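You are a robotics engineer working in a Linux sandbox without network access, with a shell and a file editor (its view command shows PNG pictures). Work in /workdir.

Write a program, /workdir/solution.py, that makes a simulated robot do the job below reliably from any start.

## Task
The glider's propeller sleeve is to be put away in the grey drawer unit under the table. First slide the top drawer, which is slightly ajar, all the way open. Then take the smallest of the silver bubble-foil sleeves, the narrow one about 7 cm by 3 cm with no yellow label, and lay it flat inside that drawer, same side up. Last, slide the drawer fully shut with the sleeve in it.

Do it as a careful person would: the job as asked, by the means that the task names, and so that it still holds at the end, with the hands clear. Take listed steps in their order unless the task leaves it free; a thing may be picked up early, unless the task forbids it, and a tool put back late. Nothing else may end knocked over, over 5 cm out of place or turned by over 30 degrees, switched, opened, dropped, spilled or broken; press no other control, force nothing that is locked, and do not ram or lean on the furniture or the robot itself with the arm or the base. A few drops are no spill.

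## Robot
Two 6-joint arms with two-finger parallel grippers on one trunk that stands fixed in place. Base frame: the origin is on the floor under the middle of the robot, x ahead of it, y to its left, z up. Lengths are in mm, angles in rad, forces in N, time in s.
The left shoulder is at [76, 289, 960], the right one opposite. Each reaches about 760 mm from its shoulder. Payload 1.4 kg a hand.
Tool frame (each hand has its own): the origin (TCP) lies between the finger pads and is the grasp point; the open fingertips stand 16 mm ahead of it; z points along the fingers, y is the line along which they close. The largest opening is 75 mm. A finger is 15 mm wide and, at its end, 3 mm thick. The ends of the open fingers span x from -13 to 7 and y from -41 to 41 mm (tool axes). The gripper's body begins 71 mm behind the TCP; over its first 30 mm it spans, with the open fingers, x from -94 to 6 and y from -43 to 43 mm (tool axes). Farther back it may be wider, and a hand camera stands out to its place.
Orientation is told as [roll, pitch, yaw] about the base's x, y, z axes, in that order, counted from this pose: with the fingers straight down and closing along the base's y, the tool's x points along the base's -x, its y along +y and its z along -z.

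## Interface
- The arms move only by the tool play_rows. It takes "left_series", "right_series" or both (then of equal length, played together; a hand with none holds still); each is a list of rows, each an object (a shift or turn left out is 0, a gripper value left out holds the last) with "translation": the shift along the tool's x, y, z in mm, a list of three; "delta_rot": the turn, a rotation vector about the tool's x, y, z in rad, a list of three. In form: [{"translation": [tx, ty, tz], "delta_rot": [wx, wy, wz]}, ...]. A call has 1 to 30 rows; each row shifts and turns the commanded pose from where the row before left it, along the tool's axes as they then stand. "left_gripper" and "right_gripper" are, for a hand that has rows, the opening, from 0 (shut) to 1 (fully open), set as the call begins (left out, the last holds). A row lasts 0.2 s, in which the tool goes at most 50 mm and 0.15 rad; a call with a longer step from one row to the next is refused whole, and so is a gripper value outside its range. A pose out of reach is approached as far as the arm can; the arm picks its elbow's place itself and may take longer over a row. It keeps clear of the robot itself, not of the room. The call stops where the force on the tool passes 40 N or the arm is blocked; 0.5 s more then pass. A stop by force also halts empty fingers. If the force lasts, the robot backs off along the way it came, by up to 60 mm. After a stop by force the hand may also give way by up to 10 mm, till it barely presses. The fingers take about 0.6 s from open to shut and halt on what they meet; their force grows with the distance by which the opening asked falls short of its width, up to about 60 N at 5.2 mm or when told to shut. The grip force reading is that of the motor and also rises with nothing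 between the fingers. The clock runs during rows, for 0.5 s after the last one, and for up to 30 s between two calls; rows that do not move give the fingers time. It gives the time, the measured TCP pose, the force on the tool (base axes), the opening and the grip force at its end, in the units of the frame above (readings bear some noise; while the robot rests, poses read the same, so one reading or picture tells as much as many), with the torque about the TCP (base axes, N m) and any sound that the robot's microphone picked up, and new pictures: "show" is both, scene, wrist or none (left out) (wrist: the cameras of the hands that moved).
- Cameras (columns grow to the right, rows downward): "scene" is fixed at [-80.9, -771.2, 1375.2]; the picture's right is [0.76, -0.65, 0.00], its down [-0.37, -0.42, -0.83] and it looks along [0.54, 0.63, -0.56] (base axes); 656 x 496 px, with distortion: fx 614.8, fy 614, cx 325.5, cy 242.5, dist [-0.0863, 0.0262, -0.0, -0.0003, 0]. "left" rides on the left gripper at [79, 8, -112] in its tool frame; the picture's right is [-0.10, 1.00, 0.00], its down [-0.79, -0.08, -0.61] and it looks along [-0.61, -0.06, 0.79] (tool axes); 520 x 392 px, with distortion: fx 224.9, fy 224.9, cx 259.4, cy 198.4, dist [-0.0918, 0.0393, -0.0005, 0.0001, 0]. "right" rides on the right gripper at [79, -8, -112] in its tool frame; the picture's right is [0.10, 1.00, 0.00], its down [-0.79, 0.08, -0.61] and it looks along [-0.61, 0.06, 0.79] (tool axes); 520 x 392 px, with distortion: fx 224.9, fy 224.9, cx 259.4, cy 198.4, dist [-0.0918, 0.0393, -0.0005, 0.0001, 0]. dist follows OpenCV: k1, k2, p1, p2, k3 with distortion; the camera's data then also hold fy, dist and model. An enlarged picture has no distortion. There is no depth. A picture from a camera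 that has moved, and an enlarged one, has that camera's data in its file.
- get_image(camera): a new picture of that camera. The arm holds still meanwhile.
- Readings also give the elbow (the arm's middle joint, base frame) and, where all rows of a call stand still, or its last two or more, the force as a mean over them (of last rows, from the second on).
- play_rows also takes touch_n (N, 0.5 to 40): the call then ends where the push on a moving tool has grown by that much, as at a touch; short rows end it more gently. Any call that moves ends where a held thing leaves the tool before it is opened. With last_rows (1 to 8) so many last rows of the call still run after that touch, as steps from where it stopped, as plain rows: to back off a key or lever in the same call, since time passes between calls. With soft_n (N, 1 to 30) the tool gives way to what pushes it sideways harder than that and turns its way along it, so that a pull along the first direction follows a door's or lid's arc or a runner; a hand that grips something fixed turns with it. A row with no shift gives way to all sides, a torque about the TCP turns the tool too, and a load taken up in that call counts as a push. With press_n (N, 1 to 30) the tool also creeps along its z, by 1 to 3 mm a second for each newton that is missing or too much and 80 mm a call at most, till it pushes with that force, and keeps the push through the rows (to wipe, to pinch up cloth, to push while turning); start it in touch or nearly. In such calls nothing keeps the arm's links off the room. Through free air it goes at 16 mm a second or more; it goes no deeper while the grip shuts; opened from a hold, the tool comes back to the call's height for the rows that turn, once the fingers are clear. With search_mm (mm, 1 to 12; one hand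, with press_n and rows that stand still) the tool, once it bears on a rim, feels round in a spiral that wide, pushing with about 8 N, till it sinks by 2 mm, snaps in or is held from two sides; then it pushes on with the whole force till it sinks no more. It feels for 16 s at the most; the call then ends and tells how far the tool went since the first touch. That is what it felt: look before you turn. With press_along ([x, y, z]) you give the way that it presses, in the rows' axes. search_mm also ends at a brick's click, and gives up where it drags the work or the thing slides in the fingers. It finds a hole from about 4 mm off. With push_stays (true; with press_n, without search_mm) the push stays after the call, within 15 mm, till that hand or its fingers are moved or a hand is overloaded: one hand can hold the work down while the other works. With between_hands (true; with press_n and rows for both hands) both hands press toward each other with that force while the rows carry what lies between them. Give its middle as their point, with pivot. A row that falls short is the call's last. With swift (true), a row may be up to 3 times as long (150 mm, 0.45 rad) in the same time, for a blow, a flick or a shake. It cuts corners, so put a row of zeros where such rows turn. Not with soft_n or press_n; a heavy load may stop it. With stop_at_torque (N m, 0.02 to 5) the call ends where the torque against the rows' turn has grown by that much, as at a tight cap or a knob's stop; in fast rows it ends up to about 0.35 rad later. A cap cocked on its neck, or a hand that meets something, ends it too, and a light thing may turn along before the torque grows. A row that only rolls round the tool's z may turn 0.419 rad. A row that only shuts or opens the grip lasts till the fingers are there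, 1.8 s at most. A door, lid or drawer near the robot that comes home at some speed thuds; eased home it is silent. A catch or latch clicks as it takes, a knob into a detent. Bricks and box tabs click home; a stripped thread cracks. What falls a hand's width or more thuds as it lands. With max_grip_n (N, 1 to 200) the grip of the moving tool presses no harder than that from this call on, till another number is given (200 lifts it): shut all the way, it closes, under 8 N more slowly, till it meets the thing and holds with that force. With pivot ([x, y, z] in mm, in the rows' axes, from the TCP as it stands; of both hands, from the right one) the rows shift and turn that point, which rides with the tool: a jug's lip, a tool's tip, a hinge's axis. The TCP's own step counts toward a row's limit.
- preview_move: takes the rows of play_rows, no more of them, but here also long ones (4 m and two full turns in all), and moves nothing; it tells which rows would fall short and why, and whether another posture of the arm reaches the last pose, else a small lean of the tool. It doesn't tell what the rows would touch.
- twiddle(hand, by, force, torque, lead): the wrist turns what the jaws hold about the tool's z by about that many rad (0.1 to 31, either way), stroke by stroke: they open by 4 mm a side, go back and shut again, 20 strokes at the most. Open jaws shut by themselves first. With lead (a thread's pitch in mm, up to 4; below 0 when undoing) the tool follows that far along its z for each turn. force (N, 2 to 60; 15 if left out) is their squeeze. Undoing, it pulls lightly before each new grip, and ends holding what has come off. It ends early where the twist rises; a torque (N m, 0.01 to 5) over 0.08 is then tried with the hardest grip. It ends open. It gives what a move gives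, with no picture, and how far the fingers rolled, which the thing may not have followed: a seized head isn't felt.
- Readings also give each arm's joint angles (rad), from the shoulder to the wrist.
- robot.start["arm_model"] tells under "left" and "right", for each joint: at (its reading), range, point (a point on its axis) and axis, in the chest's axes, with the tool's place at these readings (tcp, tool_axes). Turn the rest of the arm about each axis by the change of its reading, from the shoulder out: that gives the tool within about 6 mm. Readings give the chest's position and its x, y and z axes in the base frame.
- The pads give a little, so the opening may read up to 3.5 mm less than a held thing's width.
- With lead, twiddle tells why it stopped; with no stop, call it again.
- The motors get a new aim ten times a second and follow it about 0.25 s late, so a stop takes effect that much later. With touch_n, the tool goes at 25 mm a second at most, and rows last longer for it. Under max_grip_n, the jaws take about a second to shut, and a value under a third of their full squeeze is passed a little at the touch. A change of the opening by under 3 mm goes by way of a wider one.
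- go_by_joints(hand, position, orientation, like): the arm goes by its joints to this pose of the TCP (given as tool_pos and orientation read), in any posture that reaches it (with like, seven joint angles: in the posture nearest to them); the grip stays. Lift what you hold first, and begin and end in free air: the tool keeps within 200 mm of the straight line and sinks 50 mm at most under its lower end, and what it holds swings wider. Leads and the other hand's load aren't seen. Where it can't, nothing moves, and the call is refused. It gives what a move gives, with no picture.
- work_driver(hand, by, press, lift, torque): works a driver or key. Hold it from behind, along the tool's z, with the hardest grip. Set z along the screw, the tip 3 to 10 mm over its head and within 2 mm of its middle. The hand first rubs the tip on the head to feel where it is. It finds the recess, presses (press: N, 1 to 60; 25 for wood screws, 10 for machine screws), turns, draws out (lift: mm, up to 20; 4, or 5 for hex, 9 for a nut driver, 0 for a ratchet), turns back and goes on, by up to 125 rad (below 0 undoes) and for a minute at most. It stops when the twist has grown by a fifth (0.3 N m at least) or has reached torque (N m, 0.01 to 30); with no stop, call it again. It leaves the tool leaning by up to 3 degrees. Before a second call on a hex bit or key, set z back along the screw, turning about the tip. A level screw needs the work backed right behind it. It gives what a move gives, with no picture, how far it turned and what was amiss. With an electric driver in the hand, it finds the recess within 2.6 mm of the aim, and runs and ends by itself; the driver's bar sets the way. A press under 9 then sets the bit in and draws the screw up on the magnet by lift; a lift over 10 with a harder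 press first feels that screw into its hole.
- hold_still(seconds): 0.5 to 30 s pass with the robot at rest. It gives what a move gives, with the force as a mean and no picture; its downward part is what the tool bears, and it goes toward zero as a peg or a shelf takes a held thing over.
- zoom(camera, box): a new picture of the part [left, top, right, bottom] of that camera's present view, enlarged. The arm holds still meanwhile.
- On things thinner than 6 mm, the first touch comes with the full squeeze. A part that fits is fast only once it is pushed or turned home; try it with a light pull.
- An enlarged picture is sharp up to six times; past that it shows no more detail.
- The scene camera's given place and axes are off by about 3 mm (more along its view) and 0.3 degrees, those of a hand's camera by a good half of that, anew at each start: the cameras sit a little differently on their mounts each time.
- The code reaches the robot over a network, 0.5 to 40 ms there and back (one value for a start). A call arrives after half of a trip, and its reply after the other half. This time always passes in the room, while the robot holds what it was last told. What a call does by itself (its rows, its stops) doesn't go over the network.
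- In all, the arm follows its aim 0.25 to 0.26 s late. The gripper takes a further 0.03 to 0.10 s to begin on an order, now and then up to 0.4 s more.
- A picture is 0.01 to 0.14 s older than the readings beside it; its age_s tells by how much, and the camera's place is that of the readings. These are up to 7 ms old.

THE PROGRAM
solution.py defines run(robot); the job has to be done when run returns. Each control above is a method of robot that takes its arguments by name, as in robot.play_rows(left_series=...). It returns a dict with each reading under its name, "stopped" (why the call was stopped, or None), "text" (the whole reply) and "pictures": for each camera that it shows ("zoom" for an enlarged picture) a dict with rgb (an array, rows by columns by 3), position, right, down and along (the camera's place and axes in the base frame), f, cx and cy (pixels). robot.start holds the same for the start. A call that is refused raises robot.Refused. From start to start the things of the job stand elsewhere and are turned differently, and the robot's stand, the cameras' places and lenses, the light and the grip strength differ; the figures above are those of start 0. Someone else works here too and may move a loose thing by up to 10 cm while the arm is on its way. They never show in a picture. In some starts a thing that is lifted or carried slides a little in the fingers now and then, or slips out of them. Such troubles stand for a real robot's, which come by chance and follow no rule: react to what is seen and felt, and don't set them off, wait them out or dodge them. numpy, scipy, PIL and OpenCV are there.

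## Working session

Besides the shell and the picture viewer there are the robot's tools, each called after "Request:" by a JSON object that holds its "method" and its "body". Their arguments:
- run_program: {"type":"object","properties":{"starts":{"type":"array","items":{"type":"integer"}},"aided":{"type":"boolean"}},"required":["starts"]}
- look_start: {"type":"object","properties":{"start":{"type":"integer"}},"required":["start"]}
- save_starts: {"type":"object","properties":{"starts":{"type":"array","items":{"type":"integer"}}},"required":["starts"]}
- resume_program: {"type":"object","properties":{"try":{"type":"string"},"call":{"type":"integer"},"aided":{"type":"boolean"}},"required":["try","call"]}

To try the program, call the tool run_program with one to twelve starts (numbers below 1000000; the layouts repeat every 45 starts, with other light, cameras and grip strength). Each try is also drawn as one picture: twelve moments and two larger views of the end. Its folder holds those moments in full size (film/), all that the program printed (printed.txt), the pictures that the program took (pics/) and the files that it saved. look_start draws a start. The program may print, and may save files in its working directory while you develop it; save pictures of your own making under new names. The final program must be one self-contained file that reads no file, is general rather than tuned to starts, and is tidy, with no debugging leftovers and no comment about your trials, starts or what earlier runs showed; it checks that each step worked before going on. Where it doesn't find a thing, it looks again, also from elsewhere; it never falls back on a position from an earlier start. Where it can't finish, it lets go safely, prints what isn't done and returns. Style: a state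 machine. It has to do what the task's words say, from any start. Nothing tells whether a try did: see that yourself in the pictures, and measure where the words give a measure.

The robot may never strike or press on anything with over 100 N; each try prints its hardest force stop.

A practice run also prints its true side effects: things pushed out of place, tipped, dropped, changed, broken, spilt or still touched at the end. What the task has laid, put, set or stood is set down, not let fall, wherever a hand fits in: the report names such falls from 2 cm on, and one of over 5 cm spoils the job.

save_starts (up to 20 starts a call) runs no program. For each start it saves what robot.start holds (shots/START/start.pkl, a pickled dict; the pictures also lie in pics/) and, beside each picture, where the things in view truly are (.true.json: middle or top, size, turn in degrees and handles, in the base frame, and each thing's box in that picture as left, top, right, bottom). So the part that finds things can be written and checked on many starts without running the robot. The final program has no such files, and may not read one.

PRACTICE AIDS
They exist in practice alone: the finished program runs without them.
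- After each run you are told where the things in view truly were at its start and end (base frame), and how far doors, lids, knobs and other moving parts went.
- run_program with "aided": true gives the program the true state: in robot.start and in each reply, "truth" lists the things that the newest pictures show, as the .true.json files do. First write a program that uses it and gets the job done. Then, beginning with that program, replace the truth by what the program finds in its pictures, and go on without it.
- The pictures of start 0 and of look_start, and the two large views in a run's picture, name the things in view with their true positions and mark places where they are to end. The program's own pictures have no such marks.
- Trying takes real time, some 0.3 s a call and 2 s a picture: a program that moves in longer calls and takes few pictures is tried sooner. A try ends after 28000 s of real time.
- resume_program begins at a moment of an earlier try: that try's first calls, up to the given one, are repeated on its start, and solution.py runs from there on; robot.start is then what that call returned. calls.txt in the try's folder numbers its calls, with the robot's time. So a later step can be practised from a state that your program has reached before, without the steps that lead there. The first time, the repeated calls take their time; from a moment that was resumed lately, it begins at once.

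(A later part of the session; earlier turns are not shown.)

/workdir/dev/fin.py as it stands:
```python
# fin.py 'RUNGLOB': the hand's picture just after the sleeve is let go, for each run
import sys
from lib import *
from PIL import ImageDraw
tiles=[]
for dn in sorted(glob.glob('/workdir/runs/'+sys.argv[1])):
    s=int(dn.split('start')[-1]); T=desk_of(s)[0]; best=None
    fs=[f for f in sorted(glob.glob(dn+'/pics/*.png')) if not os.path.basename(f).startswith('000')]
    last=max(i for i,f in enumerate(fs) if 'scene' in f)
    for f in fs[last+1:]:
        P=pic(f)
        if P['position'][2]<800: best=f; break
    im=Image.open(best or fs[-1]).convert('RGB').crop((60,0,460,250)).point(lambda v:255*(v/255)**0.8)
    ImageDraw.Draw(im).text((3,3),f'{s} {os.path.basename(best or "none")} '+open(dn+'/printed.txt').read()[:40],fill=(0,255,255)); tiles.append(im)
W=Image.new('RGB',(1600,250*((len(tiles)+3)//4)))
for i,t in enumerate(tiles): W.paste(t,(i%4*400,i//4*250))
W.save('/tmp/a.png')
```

View /tmp/a.png

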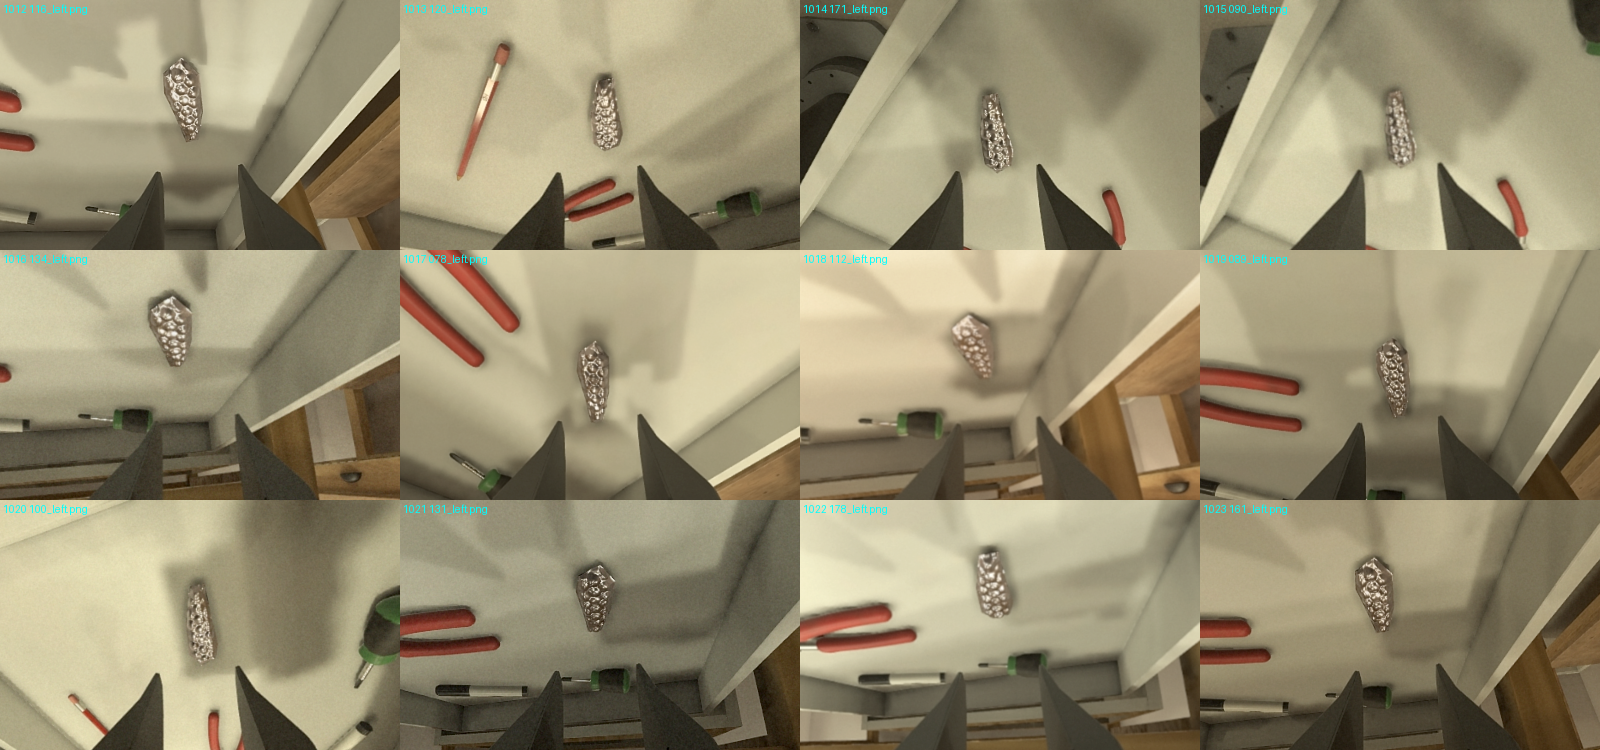

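```bash
cd /workdir/runs; for s in 1015 1023; do echo == $s; grep -n -i -B2 -A2 "force" 040_start$s/calls.txt | cut -c1-260 | head -30; done; head -5 040_start1015/calls.txt | cut -c1-260; ls 040_start1019/film
```

```text
== 1015
== 1023
1 2.6 s play_rows
2 5.9 s play_rows
3 5.9 s get_image
4 12.5 s play_rows
5 13.5 s hold_still
00_0s.png
01_6s.png
02_27s.png
03_40s.png
04_52s.png
05_55s.png
06_76s.png
07_85s.png
08_114s.png
09_130s.png
10_154s.png
11_169s.png
```

View /workdir/runs/040_start1019/film.png

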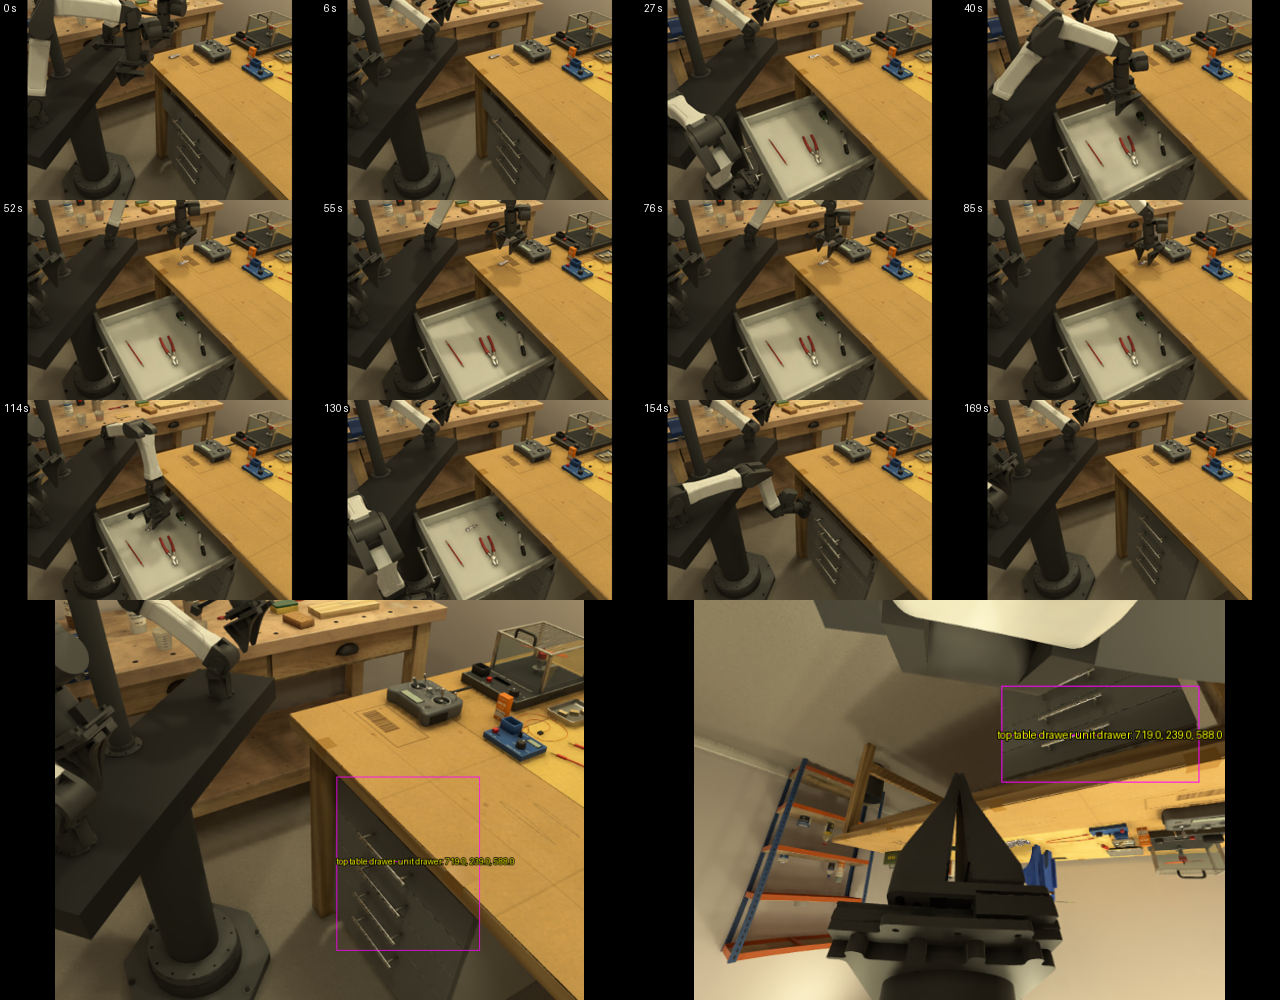

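Request:
{"method": "run_program", "body": {"starts": [1024,1025,1026,1027,1028,1029,1030,1031,1032,1033,1034,1035]}}

```text
start 1024: the program ran to its end; ended at 179 s after 103 calls; force stops 0; side effects: none; picture: runs/041_start1024/film.png
truly, at the start (base frame, mm): top table drawer unit drawer middle [726.0, 316.0, 588.0], slid to 40.0 (shut 0.0, open 445.0); padded propeller sleeve middle [388.0, 441.0, 804.0], turned -56.0 degrees; calibrate button middle [632.0, 519.0, 842.0], slid to -0.0 (shut 0.0, open 2.0); throttle stick middle [586.0, 628.0, 851.0], turned to -28.0 degrees (shut -28.0, open 28.0); radio transmitter middle [654.0, 625.0, 826.0], turned -45.0 degrees; transmitter power switch middle [626.0, 607.0, 849.0], slid to 0.0 (shut 0.0, open 12.0); aileron stick middle [663.0, 564.0, 854.0], turned to -0.0 degrees (shut -28.0, open 28.0); rate switch middle [606.0, 671.0, 855.0], turned to -18.0 degrees (shut -18.0, open 18.0)
truly, at the end (base frame, mm): top table drawer unit drawer middle [755.0, 345.0, 588.0], slid to 0.0 (shut 0.0, open 445.0); padded propeller sleeve middle [701.0, 493.0, 583.0], turned -49.0 degrees
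truly, parts that move: top table drawer unit drawer slides from 0 (shut) to 445 (open) mm: 40 at the start, 0 to 445 on the way, 0 at the end; calibrate button slides from 0 (shut) to 2 (open) mm: -0 at the start, -0 to -0 on the way, -0 at the end; throttle stick turns from -28 (shut) to 28 (open) degrees: -28 at the start, -28 to -28 on the way, -28 at the end; transmitter power switch slides from 0 (shut) to 12 (open) mm: 0 at the start, 0 to 0 on the way, 0 at the end; aileron stick turns from -28 (shut) to 28 (open) degrees: -0 at the start, -0 to -0 on the way, -0 at the end; rate switch turns from -18 (shut) to 18 (open) degrees: -18 at the start, -18 to -18 on the way, -18 at the end; second table drawer unit drawer slides from 0 (shut) to 445 (open) mm: 0 at the start, 0 to 0 on the way, 0 at the end; third table drawer unit drawer slides from 0 (shut) to 445 (open) mm: 0 at the start, 0 to 0 on the way, 0 at the end

start 1025: the program ran to its end; ended at 284 s after 165 calls; force stops 0; side effects: none; picture: runs/041_start1025/film.png
truly, at the start (base frame, mm): top table drawer unit drawer middle [634.0, -337.0, 588.0], slid to 40.0 (shut 0.0, open 445.0); padded propeller sleeve middle [735.0, -21.0, 804.0], turned 14.0 degrees
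truly, at the end (base frame, mm): top table drawer unit drawer middle [663.0, -366.0, 588.0], slid to 0.0 (shut 0.0, open 445.0); padded propeller sleeve middle [790.0, -311.0, 583.0], turned 40.0 degrees
truly, parts that move: top table drawer unit drawer slides from 0 (shut) to 445 (open) mm: 40 at the start, 0 to 445 on the way, 0 at the end; second table drawer unit drawer slides from 0 (shut) to 445 (open) mm: 0 at the start, 0 to 0 on the way, 0 at the end; third table drawer unit drawer slides from 0 (shut) to 445 (open) mm: 0 at the start, 0 to 0 on the way, 0 at the end; calibrate button slides from 0 (shut) to 2 (open) mm: -0 at the start, -0 to -0 on the way, -0 at the end; throttle stick turns from -28 (shut) to 28 (open) degrees: -28 at the start, -28 to -28 on the way, -28 at the end; transmitter power switch slides from 0 (shut) to 12 (open) mm: 0 at the start, 0 to 0 on the way, 0 at the end; aileron stick turns from -28 (shut) to 28 (open) degrees: -0 at the start, -0 to -0 on the way, -0 at the end; rate switch turns from -18 (shut) to 18 (open) degrees: -18 at the start, -18 to -18 on the way, -18 at the end

start 1026: the program ran to its end; ended at 246 s after 159 calls; force stops 0; side effects: none; picture: runs/041_start1026/film.png
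truly, at the start (base frame, mm): top table drawer unit drawer middle [787.0, -90.0, 588.0], slid to 40.0 (shut 0.0, open 445.0); padded propeller sleeve middle [717.0, 113.0, 804.0], turned 35.0 degrees
truly, at the end (base frame, mm): top table drawer unit drawer middle [827.0, -90.0, 588.0], slid to 0.0 (shut 0.0, open 445.0); padded propeller sleeve middle [884.0, 53.0, 583.0], turned 26.0 degrees; vice screw bar middle [80.0, 655.0, 896.0], turned to -0.0 degrees (shut 0.0, open 200.0); vice jaw middle [80.0, 730.0, 920.0], slid to -0.0 (shut 0.0, open 80.0)
truly, parts that move: top table drawer unit drawer slides from 0 (shut) to 445 (open) mm: 40 at the start, 0 to 445 on the way, 0 at the end; vice screw bar turns from 0 (shut) to 200 (open) degrees: -0 at the start, -0 to -0 on the way, -0 at the end; second table drawer unit drawer slides from 0 (shut) to 445 (open) mm: 0 at the start, 0 to 0 on the way, 0 at the end; third table drawer unit drawer slides from 0 (shut) to 445 (open) mm: 0 at the start, 0 to 0 on the way, 0 at the end; vice jaw slides from 0 (shut) to 80 (open) mm: -0 at the start, -0 to -0 on the way, -0 at the end; calibrate button slides from 0 (shut) to 2 (open) mm: -0 at the start, -0 to -0 on the way, -0 at the end; aileron stick turns from -28 (shut) to 28 (open) degrees: -0 at the start, -0 to -0 on the way, -0 at the end; transmitter power switch slides from 0 (shut) to 12 (open) mm: 0 at the start, 0 to 0 on the way, 0 at the end

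start 1027: the program ran to its end; ended at 196 s after 134 calls; force stops 0; side effects: none; picture: runs/041_start1027/film.png
truly, at the start (base frame, mm): top table drawer unit drawer middle [837.0, -40.0, 588.0], slid to 40.0 (shut 0.0, open 445.0); padded propeller sleeve middle [665.0, 17.0, 804.0], turned -40.0 degrees
truly, at the end (base frame, mm): top table drawer unit drawer middle [877.0, -40.0, 588.0], slid to 0.0 (shut 0.0, open 445.0); padded propeller sleeve middle [944.0, 65.0, 583.0], turned -40.0 degrees
truly, parts that move: top table drawer unit drawer slides from 0 (shut) to 445 (open) mm: 40 at the start, 0 to 445 on the way, 0 at the end; second table drawer unit drawer slides from 0 (shut) to 445 (open) mm: 0 at the start, 0 to 0 on the way, 0 at the end; third table drawer unit drawer slides from 0 (shut) to 445 (open) mm: 0 at the start, 0 to 0 on the way, 0 at the end; calibrate button slides from 0 (shut) to 2 (open) mm: -0 at the start, -0 to -0 on the way, -0 at the end; aileron stick turns from -28 (shut) to 28 (open) degrees: -0 at the start, -0 to -0 on the way, -0 at the end; servo tester switch slides from 0 (shut) to 12 (open) mm: 0 at the start, 0 to 0 on the way, 0 at the end; flap switch turns from -18 (shut) to 18 (open) degrees: -18 at the start, -18 to -18 on the way, -18 at the end; transmitter power switch slides from 0 (shut) to 12 (open) mm: 0 at the start, 0 to 0 on the way, 0 at the end

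start 1028: the program ran to its end; ended at 186 s after 105 calls; force stops 0; side effects: none; picture: runs/041_start1028/film.png
truly, at the start (base frame, mm): top table drawer unit drawer middle [726.0, 387.0, 588.0], slid to 40.0 (shut 0.0, open 445.0); padded propeller sleeve middle [403.0, 581.0, 804.0], turned 121.0 degrees
truly, at the end (base frame, mm): top table drawer unit drawer middle [755.0, 415.0, 588.0], slid to 0.0 (shut 0.0, open 445.0); padded propeller sleeve middle [675.0, 569.0, 583.0], turned 123.0 degrees
truly, parts that move: top table drawer unit drawer slides from 0 (shut) to 445 (open) mm: 40 at the start, 0 to 445 on the way, 0 at the end; second table drawer unit drawer slides from 0 (shut) to 445 (open) mm: 0 at the start, 0 to 0 on the way, 0 at the end; third table drawer unit drawer slides from 0 (shut) to 445 (open) mm: 0 at the start, 0 to 0 on the way, 0 at the end; calibrate button slides from 0 (shut) to 2 (open) mm: -0 at the start, -0 to -0 on the way, -0 at the end; throttle stick turns from -28 (shut) to 28 (open) degrees: -28 at the start, -28 to -28 on the way, -28 at the end; transmitter power switch slides from 0 (shut) to 12 (open) mm: 0 at the start, 0 to 0 on the way, 0 at the end; aileron stick turns from -28 (shut) to 28 (open) degrees: -0 at the start, -0 to -0 on the way, -0 at the end; servo tester switch slides from 0 (shut) to 12 (open) mm: 0 at the start, 0 to 0 on the way, 0 at the end

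start 1029: the program ran to its end; ended at 294 s after 204 calls; force stops 0; side effects: none; picture: runs/041_start1029/film.png
truly, at the start (base frame, mm): top table drawer unit drawer middle [787.0, -90.0, 588.0], slid to 40.0 (shut 0.0, open 445.0); padded propeller sleeve middle [699.0, 144.0, 804.0], turned -43.0 degrees
truly, at the end (base frame, mm): top table drawer unit drawer middle [827.0, -90.0, 588.0], slid to 0.0 (shut 0.0, open 445.0); padded propeller sleeve middle [867.0, 26.0, 583.0], turned -36.0 degrees
truly, parts that move: top table drawer unit drawer slides from 0 (shut) to 445 (open) mm: 40 at the start, 0 to 445 on the way, 0 at the end; second table drawer unit drawer slides from 0 (shut) to 445 (open) mm: 0 at the start, 0 to 0 on the way, 0 at the end; third table drawer unit drawer slides from 0 (shut) to 445 (open) mm: 0 at the start, 0 to 0 on the way, 0 at the end; calibrate button slides from 0 (shut) to 2 (open) mm: -0 at the start, -0 to -0 on the way, -0 at the end; aileron stick turns from -28 (shut) to 28 (open) degrees: -0 at the start, -0 to -0 on the way, -0 at the end; throttle stick turns from -28 (shut) to 28 (open) degrees: -28 at the start, -28 to -28 on the way, -28 at the end; transmitter power switch slides from 0 (shut) to 12 (open) mm: 0 at the start, 0 to 0 on the way, 0 at the end; flap switch turns from -18 (shut) to 18 (open) degrees: -18 at the start, -18 to -18 on the way, -18 at the end

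start 1030: the program ran to its end; ended at 183 s after 112 calls; force stops 0; side effects: none; picture: runs/041_start1030/film.png
truly, at the start (base frame, mm): top table drawer unit drawer middle [726.0, 387.0, 588.0], slid to 40.0 (shut 0.0, open 445.0); padded propeller sleeve middle [410.0, 557.0, 804.0], turned -115.0 degrees
truly, at the end (base frame, mm): top table drawer unit drawer middle [755.0, 415.0, 588.0], slid to 0.0 (shut 0.0, open 445.0); padded propeller sleeve middle [716.0, 529.0, 583.0], turned -115.0 degrees
truly, parts that move: top table drawer unit drawer slides from 0 (shut) to 445 (open) mm: 40 at the start, 0 to 445 on the way, 0 at the end; second table drawer unit drawer slides from 0 (shut) to 445 (open) mm: 0 at the start, 0 to 0 on the way, 0 at the end; third table drawer unit drawer slides from 0 (shut) to 445 (open) mm: 0 at the start, 0 to 0 on the way, 0 at the end; calibrate button slides from 0 (shut) to 2 (open) mm: -0 at the start, -0 to -0 on the way, -0 at the end; throttle stick turns from -28 (shut) to 28 (open) degrees: -28 at the start, -28 to -28 on the way, -28 at the end; transmitter power switch slides from 0 (shut) to 12 (open) mm: 0 at the start, 0 to 0 on the way, 0 at the end; aileron stick turns from -28 (shut) to 28 (open) degrees: -0 at the start, -0 to -0 on the way, -0 at the end; rate switch turns from -18 (shut) to 18 (open) degrees: -18 at the start, -18 to -18 on the way, -18 at the end

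start 1031: the program ran to its end; ended at 245 s after 172 calls; force stops 0; side effects: none; picture: runs/041_start1031/film.png
truly, at the start (base frame, mm): top table drawer unit drawer middle [787.0, -90.0, 588.0], slid to 40.0 (shut 0.0, open 445.0); padded propeller sleeve middle [680.0, 166.0, 804.0], turned -97.0 degrees
truly, at the end (base frame, mm): top table drawer unit drawer middle [827.0, -90.0, 588.0], slid to 0.0 (shut 0.0, open 445.0); padded propeller sleeve middle [871.0, 24.0, 583.0], turned -32.0 degrees
truly, parts that move: top table drawer unit drawer slides from 0 (shut) to 445 (open) mm: 40 at the start, 0 to 445 on the way, 0 at the end; second table drawer unit drawer slides from 0 (shut) to 445 (open) mm: 0 at the start, 0 to 0 on the way, 0 at the end; third table drawer unit drawer slides from 0 (shut) to 445 (open) mm: 0 at the start, 0 to 0 on the way, 0 at the end; calibrate button slides from 0 (shut) to 2 (open) mm: -0 at the start, -0 to -0 on the way, -0 at the end; throttle stick turns from -28 (shut) to 28 (open) degrees: -28 at the start, -28 to -28 on the way, -28 at the end; aileron stick turns from -28 (shut) to 28 (open) degrees: -0 at the start, -0 to -0 on the way, -0 at the end; transmitter power switch slides from 0 (shut) to 12 (open) mm: 0 at the start, 0 to 0 on the way, 0 at the end; flap switch turns from -18 (shut) to 18 (open) degrees: -18 at the start, -18 to -18 on the way, -18 at the end

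start 1032: the program ran to its end; ended at 164 s after 94 calls; force stops 0; side effects: none; picture: runs/041_start1032/film.png
truly, at the start (base frame, mm): top table drawer unit drawer middle [691.0, 210.0, 588.0], slid to 40.0 (shut 0.0, open 445.0); padded propeller sleeve middle [416.0, 396.0, 804.0], turned 65.0 degrees; calibrate button middle [597.0, 413.0, 842.0], slid to -0.0 (shut 0.0, open 2.0); throttle stick middle [551.0, 522.0, 851.0], turned to -28.0 degrees (shut -28.0, open 28.0); radio transmitter middle [618.0, 519.0, 826.0], turned -45.0 degrees; aileron stick middle [628.0, 458.0, 854.0], turned to -0.0 degrees (shut -28.0, open 28.0); transmitter power switch middle [591.0, 501.0, 849.0], slid to 0.0 (shut 0.0, open 12.0); flap switch middle [664.0, 472.0, 855.0], turned to -18.0 degrees (shut -18.0, open 18.0); rate switch middle [571.0, 565.0, 855.0], turned to -18.0 degrees (shut -18.0, open 18.0)
truly, at the end (base frame, mm): top table drawer unit drawer middle [719.0, 238.0, 588.0], slid to 0.0 (shut 0.0, open 445.0); padded propeller sleeve middle [650.0, 328.0, 583.0], turned 46.0 degrees
truly, parts that move: top table drawer unit drawer slides from 0 (shut) to 445 (open) mm: 40 at the start, 0 to 427.2 on the way, 0 at the end; calibrate button slides from 0 (shut) to 2 (open) mm: -0 at the start, -0 to -0 on the way, -0 at the end; throttle stick turns from -28 (shut) to 28 (open) degrees: -28 at the start, -28 to -28 on the way, -28 at the end; aileron stick turns from -28 (shut) to 28 (open) degrees: -0 at the start, -0 to -0 on the way, -0 at the end; transmitter power switch slides from 0 (shut) to 12 (open) mm: 0 at the start, 0 to 0 on the way, 0 at the end; flap switch turns from -18 (shut) to 18 (open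) degrees: -18 at the start, -18 to -18 on the way, -18 at the end; rate switch turns from -18 (shut) to 18 (open) degrees: -18 at the start, -18 to -18 on the way, -18 at the end; second table drawer unit drawer slides from 0 (shut) to 445 (open) mm: 0 at the start, 0 to 0 on the way, 0 at the end

start 1033: the program ran to its end; ended at 211 s after 147 calls; force stops 0; side effects: none; picture: runs/041_start1033/film.png
truly, at the start (base frame, mm): top table drawer unit drawer middle [787.0, -90.0, 588.0], slid to 40.0 (shut 0.0, open 445.0); padded propeller sleeve middle [671.0, 155.0, 804.0], turned 7.0 degrees
truly, at the end (base frame, mm): top table drawer unit drawer middle [827.0, -90.0, 588.0], slid to 0.0 (shut 0.0, open 445.0); padded propeller sleeve middle [853.0, 45.0, 583.0], turned 23.0 degrees
truly, parts that move: top table drawer unit drawer slides from 0 (shut) to 445 (open) mm: 40 at the start, 0 to 445 on the way, 0 at the end; second table drawer unit drawer slides from 0 (shut) to 445 (open) mm: 0 at the start, 0 to 0 on the way, 0 at the end; third table drawer unit drawer slides from 0 (shut) to 445 (open) mm: 0 at the start, 0 to 0 on the way, 0 at the end; calibrate button slides from 0 (shut) to 2 (open) mm: -0 at the start, -0 to -0 on the way, -0 at the end; aileron stick turns from -28 (shut) to 28 (open) degrees: -0 at the start, -0 to -0 on the way, -0 at the end; throttle stick turns from -28 (shut) to 28 (open) degrees: -28 at the start, -28 to -28 on the way, -28 at the end; transmitter power switch slides from 0 (shut) to 12 (open) mm: 0 at the start, 0 to 0 on the way, 0 at the end; flap switch turns from -18 (shut) to 18 (open) degrees: -18 at the start, -18 to -18 on the way, -18 at the end

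start 1034: the program ran to its end; ended at 176 s after 100 calls; force stops 0; side effects: none; picture: runs/041_start1034/film.png
truly, at the start (base frame, mm): top table drawer unit drawer middle [691.0, 281.0, 588.0], slid to 40.0 (shut 0.0, open 445.0); padded propeller sleeve middle [541.0, 405.0, 804.0], turned 40.0 degrees; calibrate button middle [597.0, 484.0, 842.0], slid to -0.0 (shut 0.0, open 2.0); throttle stick middle [550.0, 593.0, 851.0], turned to -28.0 degrees (shut -28.0, open 28.0); radio transmitter middle [618.0, 590.0, 826.0], turned -45.0 degrees; aileron stick middle [628.0, 529.0, 854.0], turned to -0.0 degrees (shut -28.0, open 28.0)
truly, at the end (base frame, mm): top table drawer unit drawer middle [719.0, 309.0, 588.0], slid to 0.0 (shut 0.0, open 445.0); padded propeller sleeve middle [687.0, 483.0, 583.0], turned 39.0 degrees
truly, parts that move: top table drawer unit drawer slides from 0 (shut) to 445 (open) mm: 40 at the start, 0 to 445 on the way, 0 at the end; calibrate button slides from 0 (shut) to 2 (open) mm: -0 at the start, -0 to -0 on the way, -0 at the end; throttle stick turns from -28 (shut) to 28 (open) degrees: -28 at the start, -28 to -28 on the way, -28 at the end; aileron stick turns from -28 (shut) to 28 (open) degrees: -0 at the start, -0 to -0 on the way, -0 at the end; second table drawer unit drawer slides from 0 (shut) to 445 (open) mm: 0 at the start, 0 to 0 on the way, 0 at the end; third table drawer unit drawer slides from 0 (shut) to 445 (open) mm: 0 at the start, 0 to 0 on the way, 0 at the end; transmitter power switch slides from 0 (shut) to 12 (open) mm: 0 at the start, 0 to 0 on the way, 0 at the end; flap switch turns from -18 (shut) to 18 (open) degrees: -18 at the start, -18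 to -18 on the way, -18 at the end

start 1035: the program ran to its end; ended at 234 s after 150 calls; force stops 0; side effects: none; picture: runs/041_start1035/film.png
truly, at the start (base frame, mm): top table drawer unit drawer middle [837.0, -140.0, 588.0], slid to 40.0 (shut 0.0, open 445.0); padded propeller sleeve middle [661.0, 233.0, 804.0], turned -7.0 degrees
truly, at the end (base frame, mm): top table drawer unit drawer middle [877.0, -140.0, 588.0], slid to 0.0 (shut 0.0, open 445.0); padded propeller sleeve middle [978.0, -4.0, 583.0], turned -8.0 degrees
truly, parts that move: top table drawer unit drawer slides from 0 (shut) to 445 (open) mm: 40 at the start, 0 to 445 on the way, 0 at the end; vice screw bar turns from 0 (shut) to 200 (open) degrees: -0 at the start, -0 to -0 on the way, -0 at the end; vice jaw slides from 0 (shut) to 80 (open) mm: -0 at the start, -0 to -0 on the way, -0 at the end; servo tester switch slides from 0 (shut) to 12 (open) mm: 0 at the start, 0 to 0 on the way, 0 at the end; calibrate button slides from 0 (shut) to 2 (open) mm: -0 at the start, -0 to -0 on the way, -0 at the end; second table drawer unit drawer slides from 0 (shut) to 445 (open) mm: 0 at the start, 0 to 0 on the way, 0 at the end; third table drawer unit drawer slides from 0 (shut) to 445 (open) mm: 0 at the start, 0 to 0 on the way, 0 at the end; throttle stick turns from -28 (shut) to 28 (open) degrees: -28 at the start, -28 to -28 on the way, -28 at the end
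```

```bash
cd /workdir/dev; for d in ../runs/041_*; do echo "$d: $(cat $d/printed.txt)"; done; python3 fin.py '041_*'; cp /tmp/a.png /tmp/m041.png
```

```text
../runs/041_start1024: 
../runs/041_start1025: 
../runs/041_start1026: 
../runs/041_start1027: 
../runs/041_start1028: 
../runs/041_start1029: 
../runs/041_start1030: 
../runs/041_start1031: 
../runs/041_start1032: 
../runs/041_start1033: 
../runs/041_start1034: 
../runs/041_start1035: 
```

View /tmp/m041.png

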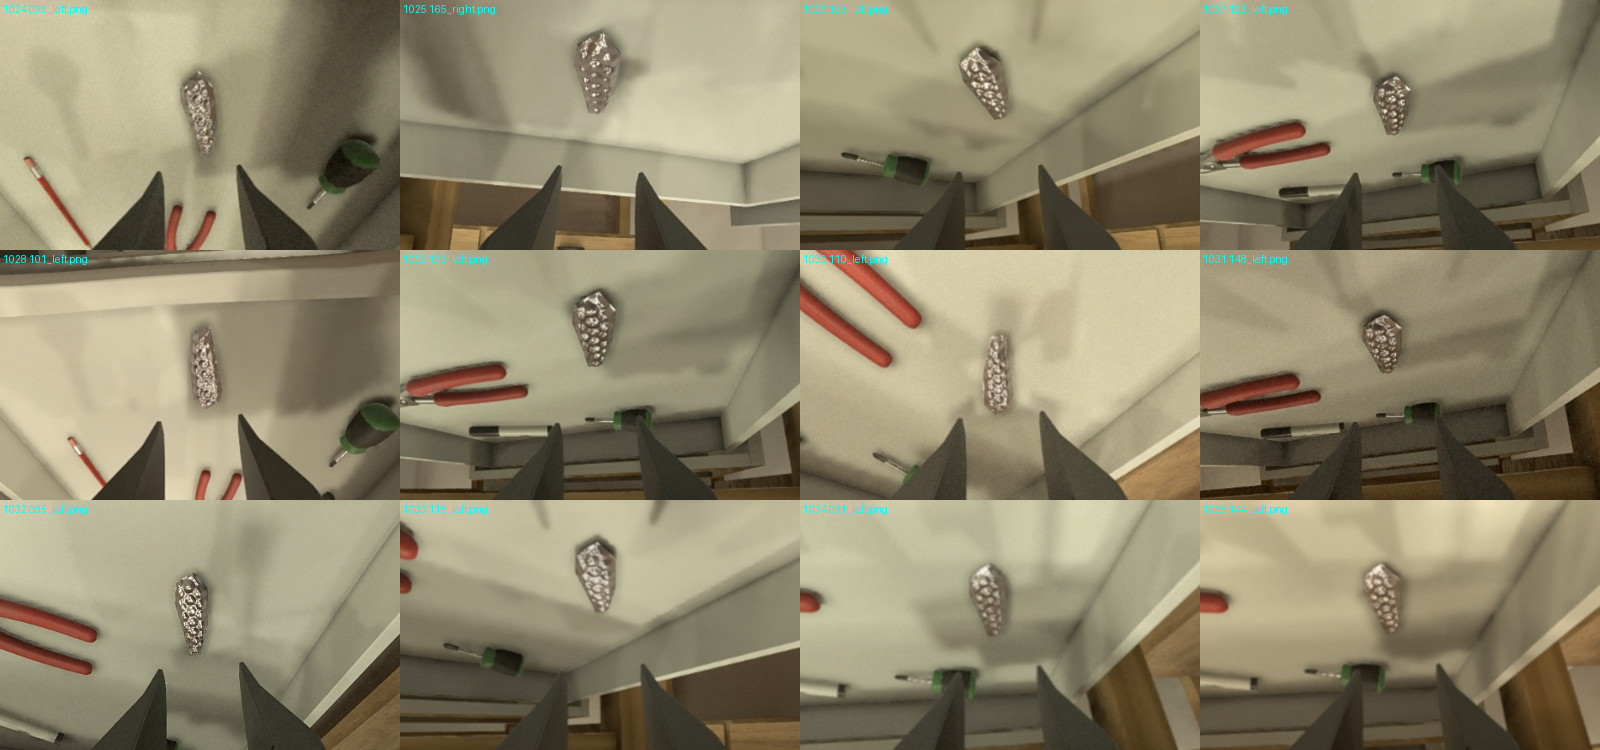

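Request:
{"method": "run_program", "body": {"starts": [1036,1037,1038,1039,1040,1041,1042,1043,1044]}}

```text
start 1036: the program ran to its end; ended at 187 s after 102 calls; force stops 0; side effects: none; picture: runs/042_start1036/film.png
truly, at the start (base frame, mm): top table drawer unit drawer middle [635.0, -337.0, 588.0], slid to 40.0 (shut 0.0, open 445.0); padded propeller sleeve middle [723.0, -150.0, 804.0], turned 118.0 degrees
truly, at the end (base frame, mm): top table drawer unit drawer middle [663.0, -366.0, 588.0], slid to 0.0 (shut 0.0, open 445.0)
truly, parts that move: top table drawer unit drawer slides from 0 (shut) to 445 (open) mm: 40 at the start, 0 to 445 on the way, 0 at the end; second table drawer unit drawer slides from 0 (shut) to 445 (open) mm: 0 at the start, 0 to 0 on the way, 0 at the end; third table drawer unit drawer slides from 0 (shut) to 445 (open) mm: 0 at the start, 0 to 0 on the way, 0 at the end; calibrate button slides from 0 (shut) to 2 (open) mm: -0 at the start, -0 to -0 on the way, -0 at the end; aileron stick turns from -28 (shut) to 28 (open) degrees: -0 at the start, -0 to -0 on the way, -0 at the end; transmitter power switch slides from 0 (shut) to 12 (open) mm: 0 at the start, 0 to 0 on the way, 0 at the end; throttle stick turns from -28 (shut) to 28 (open) degrees: -28 at the start, -28 to -28 on the way, -28 at the end; flap switch turns from -18 (shut) to 18 (open) degrees: -18 at the start, -18 to -18 on the way, -18 at the end

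start 1037: the program ran to its end; ended at 225 s after 152 calls; force stops 1, the hardest at 40 N; side effects: none; picture: runs/042_start1037/film.png
truly, at the start (base frame, mm): top table drawer unit drawer middle [887.0, -190.0, 588.0], slid to 40.0 (shut 0.0, open 445.0); padded propeller sleeve middle [769.0, 172.0, 804.0], turned -125.0 degrees
truly, at the end (base frame, mm): top table drawer unit drawer middle [927.0, -190.0, 588.0], slid to 0.0 (shut 0.0, open 445.0); padded propeller sleeve middle [991.0, -54.0, 583.0], turned -38.0 degrees; vice screw bar middle [180.0, 555.0, 896.0], turned to -0.0 degrees (shut 0.0, open 200.0); vice jaw middle [180.0, 630.0, 920.0], slid to -0.0 (shut 0.0, open 80.0)
truly, parts that move: top table drawer unit drawer slides from 0 (shut) to 445 (open) mm: 40 at the start, 0 to 445 on the way, 0 at the end; vice screw bar turns from 0 (shut) to 200 (open) degrees: -0 at the start, -0 to -0 on the way, -0 at the end; vice jaw slides from 0 (shut) to 80 (open) mm: -0 at the start, -0 to -0 on the way, -0 at the end; second table drawer unit drawer slides from 0 (shut) to 445 (open) mm: 0 at the start, 0 to 0 on the way, 0 at the end; third table drawer unit drawer slides from 0 (shut) to 445 (open) mm: 0 at the start, 0 to 0 on the way, 0 at the end; calibrate button slides from 0 (shut) to 2 (open) mm: -0 at the start, -0 to -0 on the way, -0 at the end; throttle stick turns from -28 (shut) to 28 (open) degrees: -28 at the start, -28 to -28 on the way, -28 at the end; transmitter power switch slides from 0 (shut) to 12 (open) mm: 0 at the start, 0 to 0 on the way, 0 at the end

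start 1038: the program ran to its end; ended at 137 s after 85 calls; force stops 0; side effects: none; picture: runs/042_start1038/film.png
truly, at the start (base frame, mm): top table drawer unit drawer middle [797.0, 387.0, 588.0], slid to 40.0 (shut 0.0, open 445.0); padded propeller sleeve middle [555.0, 489.0, 804.0], turned -66.0 degrees
truly, at the end (base frame, mm): top table drawer unit drawer middle [825.0, 416.0, 588.0], slid to 0.0 (shut 0.0, open 445.0); padded propeller sleeve middle [749.0, 465.0, 583.0], turned -115.0 degrees; vice screw bar middle [-230.0, 413.0, 896.0], turned to -0.0 degrees (shut 0.0, open 200.0)
truly, parts that move: top table drawer unit drawer slides from 0 (shut) to 445 (open) mm: 40 at the start, 0 to 445 on the way, 0 at the end; vice screw bar turns from 0 (shut) to 200 (open) degrees: -0 at the start, -0 to -0 on the way, -0 at the end; second table drawer unit drawer slides from 0 (shut) to 445 (open) mm: 0 at the start, 0 to 0 on the way, 0 at the end; third table drawer unit drawer slides from 0 (shut) to 445 (open) mm: 0 at the start, 0 to 0 on the way, 0 at the end; calibrate button slides from 0 (shut) to 2 (open) mm: -0 at the start, -0 to -0 on the way, -0 at the end; aileron stick turns from -28 (shut) to 28 (open) degrees: -0 at the start, -0 to -0 on the way, -0 at the end; throttle stick turns from -28 (shut) to 28 (open) degrees: -28 at the start, -28 to -28 on the way, -28 at the end; transmitter power switch slides from 0 (shut) to 12 (open) mm: 0 at the start, 0 to 0 on the way, 0 at the end

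start 1039: the program ran to its end; ended at 216 s after 122 calls; force stops 0; side effects: none; picture: runs/042_start1039/film.png
truly, at the start (base frame, mm): top table drawer unit drawer middle [635.0, -337.0, 588.0], slid to 40.0 (shut 0.0, open 445.0); padded propeller sleeve middle [744.0, 50.0, 804.0], turned -45.0 degrees
truly, at the end (base frame, mm): top table drawer unit drawer middle [663.0, -366.0, 588.0], slid to 0.0 (shut 0.0, open 445.0); padded propeller sleeve middle [800.0, -341.0, 583.0], turned -27.0 degrees
truly, parts that move: top table drawer unit drawer slides from 0 (shut) to 445 (open) mm: 40 at the start, 0 to 445 on the way, 0 at the end; second table drawer unit drawer slides from 0 (shut) to 445 (open) mm: 0 at the start, 0 to 0 on the way, 0 at the end; third table drawer unit drawer slides from 0 (shut) to 445 (open) mm: 0 at the start, 0 to 0 on the way, 0 at the end; calibrate button slides from 0 (shut) to 2 (open) mm: -0 at the start, -0 to -0 on the way, -0 at the end; throttle stick turns from -28 (shut) to 28 (open) degrees: -28 at the start, -28 to -28 on the way, -28 at the end; transmitter power switch slides from 0 (shut) to 12 (open) mm: 0 at the start, 0 to 0 on the way, 0 at the end; aileron stick turns from -28 (shut) to 28 (open) degrees: -0 at the start, -0 to -0 on the way, -0 at the end; rate switch turns from -18 (shut) to 18 (open) degrees: -18 at the start, -18 to -18 on the way, -18 at the end

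start 1040: the program ran to its end; ended at 209 s after 142 calls; force stops 0; side effects: none; picture: runs/042_start1040/film.png
truly, at the start (base frame, mm): top table drawer unit drawer middle [787.0, -90.0, 588.0], slid to 40.0 (shut 0.0, open 445.0); padded propeller sleeve middle [684.0, 229.0, 804.0], turned -64.0 degrees
truly, at the end (base frame, mm): top table drawer unit drawer middle [827.0, -90.0, 588.0], slid to 0.0 (shut 0.0, open 445.0); padded propeller sleeve middle [893.0, 9.0, 583.0], turned -40.0 degrees
truly, parts that move: top table drawer unit drawer slides from 0 (shut) to 445 (open) mm: 40 at the start, 0 to 445 on the way, 0 at the end; second table drawer unit drawer slides from 0 (shut) to 445 (open) mm: 0 at the start, 0 to 0 on the way, 0 at the end; third table drawer unit drawer slides from 0 (shut) to 445 (open) mm: 0 at the start, 0 to 0 on the way, 0 at the end; calibrate button slides from 0 (shut) to 2 (open) mm: -0 at the start, -0 to -0 on the way, -0 at the end; throttle stick turns from -28 (shut) to 28 (open) degrees: -28 at the start, -28 to -28 on the way, -28 at the end; transmitter power switch slides from 0 (shut) to 12 (open) mm: 0 at the start, 0 to 0 on the way, 0 at the end; aileron stick turns from -28 (shut) to 28 (open) degrees: -0 at the start, -0 to -0 on the way, -0 at the end; rate switch turns from -18 (shut) to 18 (open) degrees: -18 at the start, -18 to -18 on the way, -18 at the end

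start 1041: the program ran to its end; ended at 267 s after 151 calls; force stops 0; side effects: none; picture: runs/042_start1041/film.png
truly, at the start (base frame, mm): top table drawer unit drawer middle [634.0, -408.0, 588.0], slid to 40.0 (shut 0.0, open 445.0); padded propeller sleeve middle [763.0, -16.0, 804.0], turned 153.0 degrees
truly, at the end (base frame, mm): top table drawer unit drawer middle [663.0, -436.0, 588.0], slid to 0.0 (shut 0.0, open 445.0); padded propeller sleeve middle [801.0, -420.0, 583.0], turned -38.0 degrees
truly, parts that move: top table drawer unit drawer slides from 0 (shut) to 445 (open) mm: 40 at the start, 0 to 445 on the way, 0 at the end; second table drawer unit drawer slides from 0 (shut) to 445 (open) mm: 0 at the start, 0 to 0 on the way, 0 at the end; calibrate button slides from 0 (shut) to 2 (open) mm: -0 at the start, -0 to -0 on the way, -0 at the end; third table drawer unit drawer slides from 0 (shut) to 445 (open) mm: 0 at the start, 0 to 0 on the way, 0 at the end; throttle stick turns from -28 (shut) to 28 (open) degrees: -28 at the start, -28 to -28 on the way, -28 at the end; transmitter power switch slides from 0 (shut) to 12 (open) mm: 0 at the start, 0 to 0 on the way, 0 at the end; aileron stick turns from -28 (shut) to 28 (open) degrees: -0 at the start, -0 to -0 on the way, -0 at the end; rate switch turns from -18 (shut) to 18 (open) degrees: -18 at the start, -18 to -18 on the way, -18 at the end

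start 1042: the program ran to its end; ended at 167 s after 97 calls; force stops 0; side effects: none; picture: runs/042_start1042/film.png
truly, at the start (base frame, mm): top table drawer unit drawer middle [691.0, 210.0, 588.0], slid to 40.0 (shut 0.0, open 445.0); padded propeller sleeve middle [489.0, 324.0, 804.0], turned 61.0 degrees; calibrate button middle [597.0, 413.0, 842.0], slid to -0.0 (shut 0.0, open 2.0); throttle stick middle [550.0, 523.0, 851.0], turned to -28.0 degrees (shut -28.0, open 28.0); radio transmitter middle [618.0, 520.0, 826.0], turned -45.0 degrees; aileron stick middle [628.0, 458.0, 854.0], turned to -0.0 degrees (shut -28.0, open 28.0); transmitter power switch middle [591.0, 501.0, 849.0], slid to 0.0 (shut 0.0, open 12.0); rate switch middle [570.0, 565.0, 855.0], turned to -18.0 degrees (shut -18.0, open 18.0); flap switch middle [664.0, 472.0, 855.0], turned to -18.0 degrees (shut -18.0, open 18.0)
truly, at the end (base frame, mm): top table drawer unit drawer middle [719.0, 239.0, 588.0], slid to 0.0 (shut 0.0, open 445.0); padded propeller sleeve middle [644.0, 367.0, 583.0], turned 52.0 degrees
truly, parts that move: top table drawer unit drawer slides from 0 (shut) to 445 (open) mm: 40 at the start, 0 to 427.2 on the way, 0 at the end; calibrate button slides from 0 (shut) to 2 (open) mm: -0 at the start, -0 to -0 on the way, -0 at the end; throttle stick turns from -28 (shut) to 28 (open) degrees: -28 at the start, -28 to -28 on the way, -28 at the end; aileron stick turns from -28 (shut) to 28 (open) degrees: -0 at the start, -0 to -0 on the way, -0 at the end; transmitter power switch slides from 0 (shut) to 12 (open) mm: 0 at the start, 0 to 0 on the way, 0 at the end; rate switch turns from -18 (shut) to 18 (open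) degrees: -18 at the start, -18 to -18 on the way, -18 at the end; flap switch turns from -18 (shut) to 18 (open) degrees: -18 at the start, -18 to -18 on the way, -18 at the end; second table drawer unit drawer slides from 0 (shut) to 445 (open) mm: 0 at the start, 0 to 0 on the way, 0 at the end

start 1043: the program ran to its end; ended at 209 s after 142 calls; force stops 0; side effects: none; picture: runs/042_start1043/film.png
truly, at the start (base frame, mm): top table drawer unit drawer middle [837.0, -140.0, 588.0], slid to 40.0 (shut 0.0, open 445.0); padded propeller sleeve middle [704.0, 101.0, 804.0], turned 86.0 degrees
truly, at the end (base frame, mm): top table drawer unit drawer middle [877.0, -140.0, 588.0], slid to 0.0 (shut 0.0, open 445.0); padded propeller sleeve middle [908.0, -9.0, 583.0], turned 142.0 degrees
truly, parts that move: top table drawer unit drawer slides from 0 (shut) to 445 (open) mm: 40 at the start, 0 to 445 on the way, 0 at the end; second table drawer unit drawer slides from 0 (shut) to 445 (open) mm: 0 at the start, 0 to 0 on the way, 0 at the end; third table drawer unit drawer slides from 0 (shut) to 445 (open) mm: 0 at the start, 0 to 0 on the way, 0 at the end; calibrate button slides from 0 (shut) to 2 (open) mm: -0 at the start, -0 to -0 on the way, -0 at the end; aileron stick turns from -28 (shut) to 28 (open) degrees: -0 at the start, -0 to -0 on the way, -0 at the end; throttle stick turns from -28 (shut) to 28 (open) degrees: -28 at the start, -28 to -28 on the way, -28 at the end; transmitter power switch slides from 0 (shut) to 12 (open) mm: 0 at the start, 0 to 0 on the way, 0 at the end; flap switch turns from -18 (shut) to 18 (open) degrees: -18 at the start, -18 to -18 on the way, -18 at the end

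start 1044: the program ran to its end; ended at 216 s after 141 calls; force stops 0; side effects: none; picture: runs/042_start1044/film.png
truly, at the start (base frame, mm): top table drawer unit drawer middle [787.0, -90.0, 588.0], slid to 40.0 (shut 0.0, open 445.0); padded propeller sleeve middle [607.0, 190.0, 804.0], turned -34.0 degrees
truly, at the end (base frame, mm): top table drawer unit drawer middle [827.0, -90.0, 588.0], slid to 0.0 (shut 0.0, open 445.0); padded propeller sleeve middle [889.0, 49.0, 583.0], turned -33.0 degrees
truly, parts that move: top table drawer unit drawer slides from 0 (shut) to 445 (open) mm: 40 at the start, 0 to 445 on the way, 0 at the end; second table drawer unit drawer slides from 0 (shut) to 445 (open) mm: 0 at the start, 0 to 0 on the way, 0 at the end; third table drawer unit drawer slides from 0 (shut) to 445 (open) mm: 0 at the start, 0 to 0 on the way, 0 at the end; calibrate button slides from 0 (shut) to 2 (open) mm: -0 at the start, -0 to -0 on the way, -0 at the end; throttle stick turns from -28 (shut) to 28 (open) degrees: -28 at the start, -28 to -28 on the way, -28 at the end; transmitter power switch slides from 0 (shut) to 12 (open) mm: 0 at the start, 0 to 0 on the way, 0 at the end; aileron stick turns from -28 (shut) to 28 (open) degrees: -0 at the start, -0 to -0 on the way, -0 at the end; servo tester switch slides from 0 (shut) to 12 (open) mm: 0 at the start, 0 to 0 on the way, 0 at the end
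```

```bash
cd /workdir/dev; for d in ../runs/042_*; do echo "$d: $(cat $d/printed.txt)"; done; python3 fin.py '042_*'; cp /tmp/a.png /tmp/m042.png; md5sum ../solution.py; grep -n -E "open\(|pickle|truth|imwrite|\.save\(|json|import " ../solution.py
```

```text
../runs/042_start1036: 
../runs/042_start1037: 
../runs/042_start1038: 
../runs/042_start1039: 
../runs/042_start1040: 
../runs/042_start1041: 
../runs/042_start1042: 
../runs/042_start1043: 
../runs/042_start1044: 
992c93a055720c9601b8c8aded94a74e  ../solution.py
7:import contextlib
8:import itertools
9:import re
10:from collections import Counter, namedtuple
12:import cv2
13:import numpy as np
14:from scipy.spatial.transform import Rotation
```

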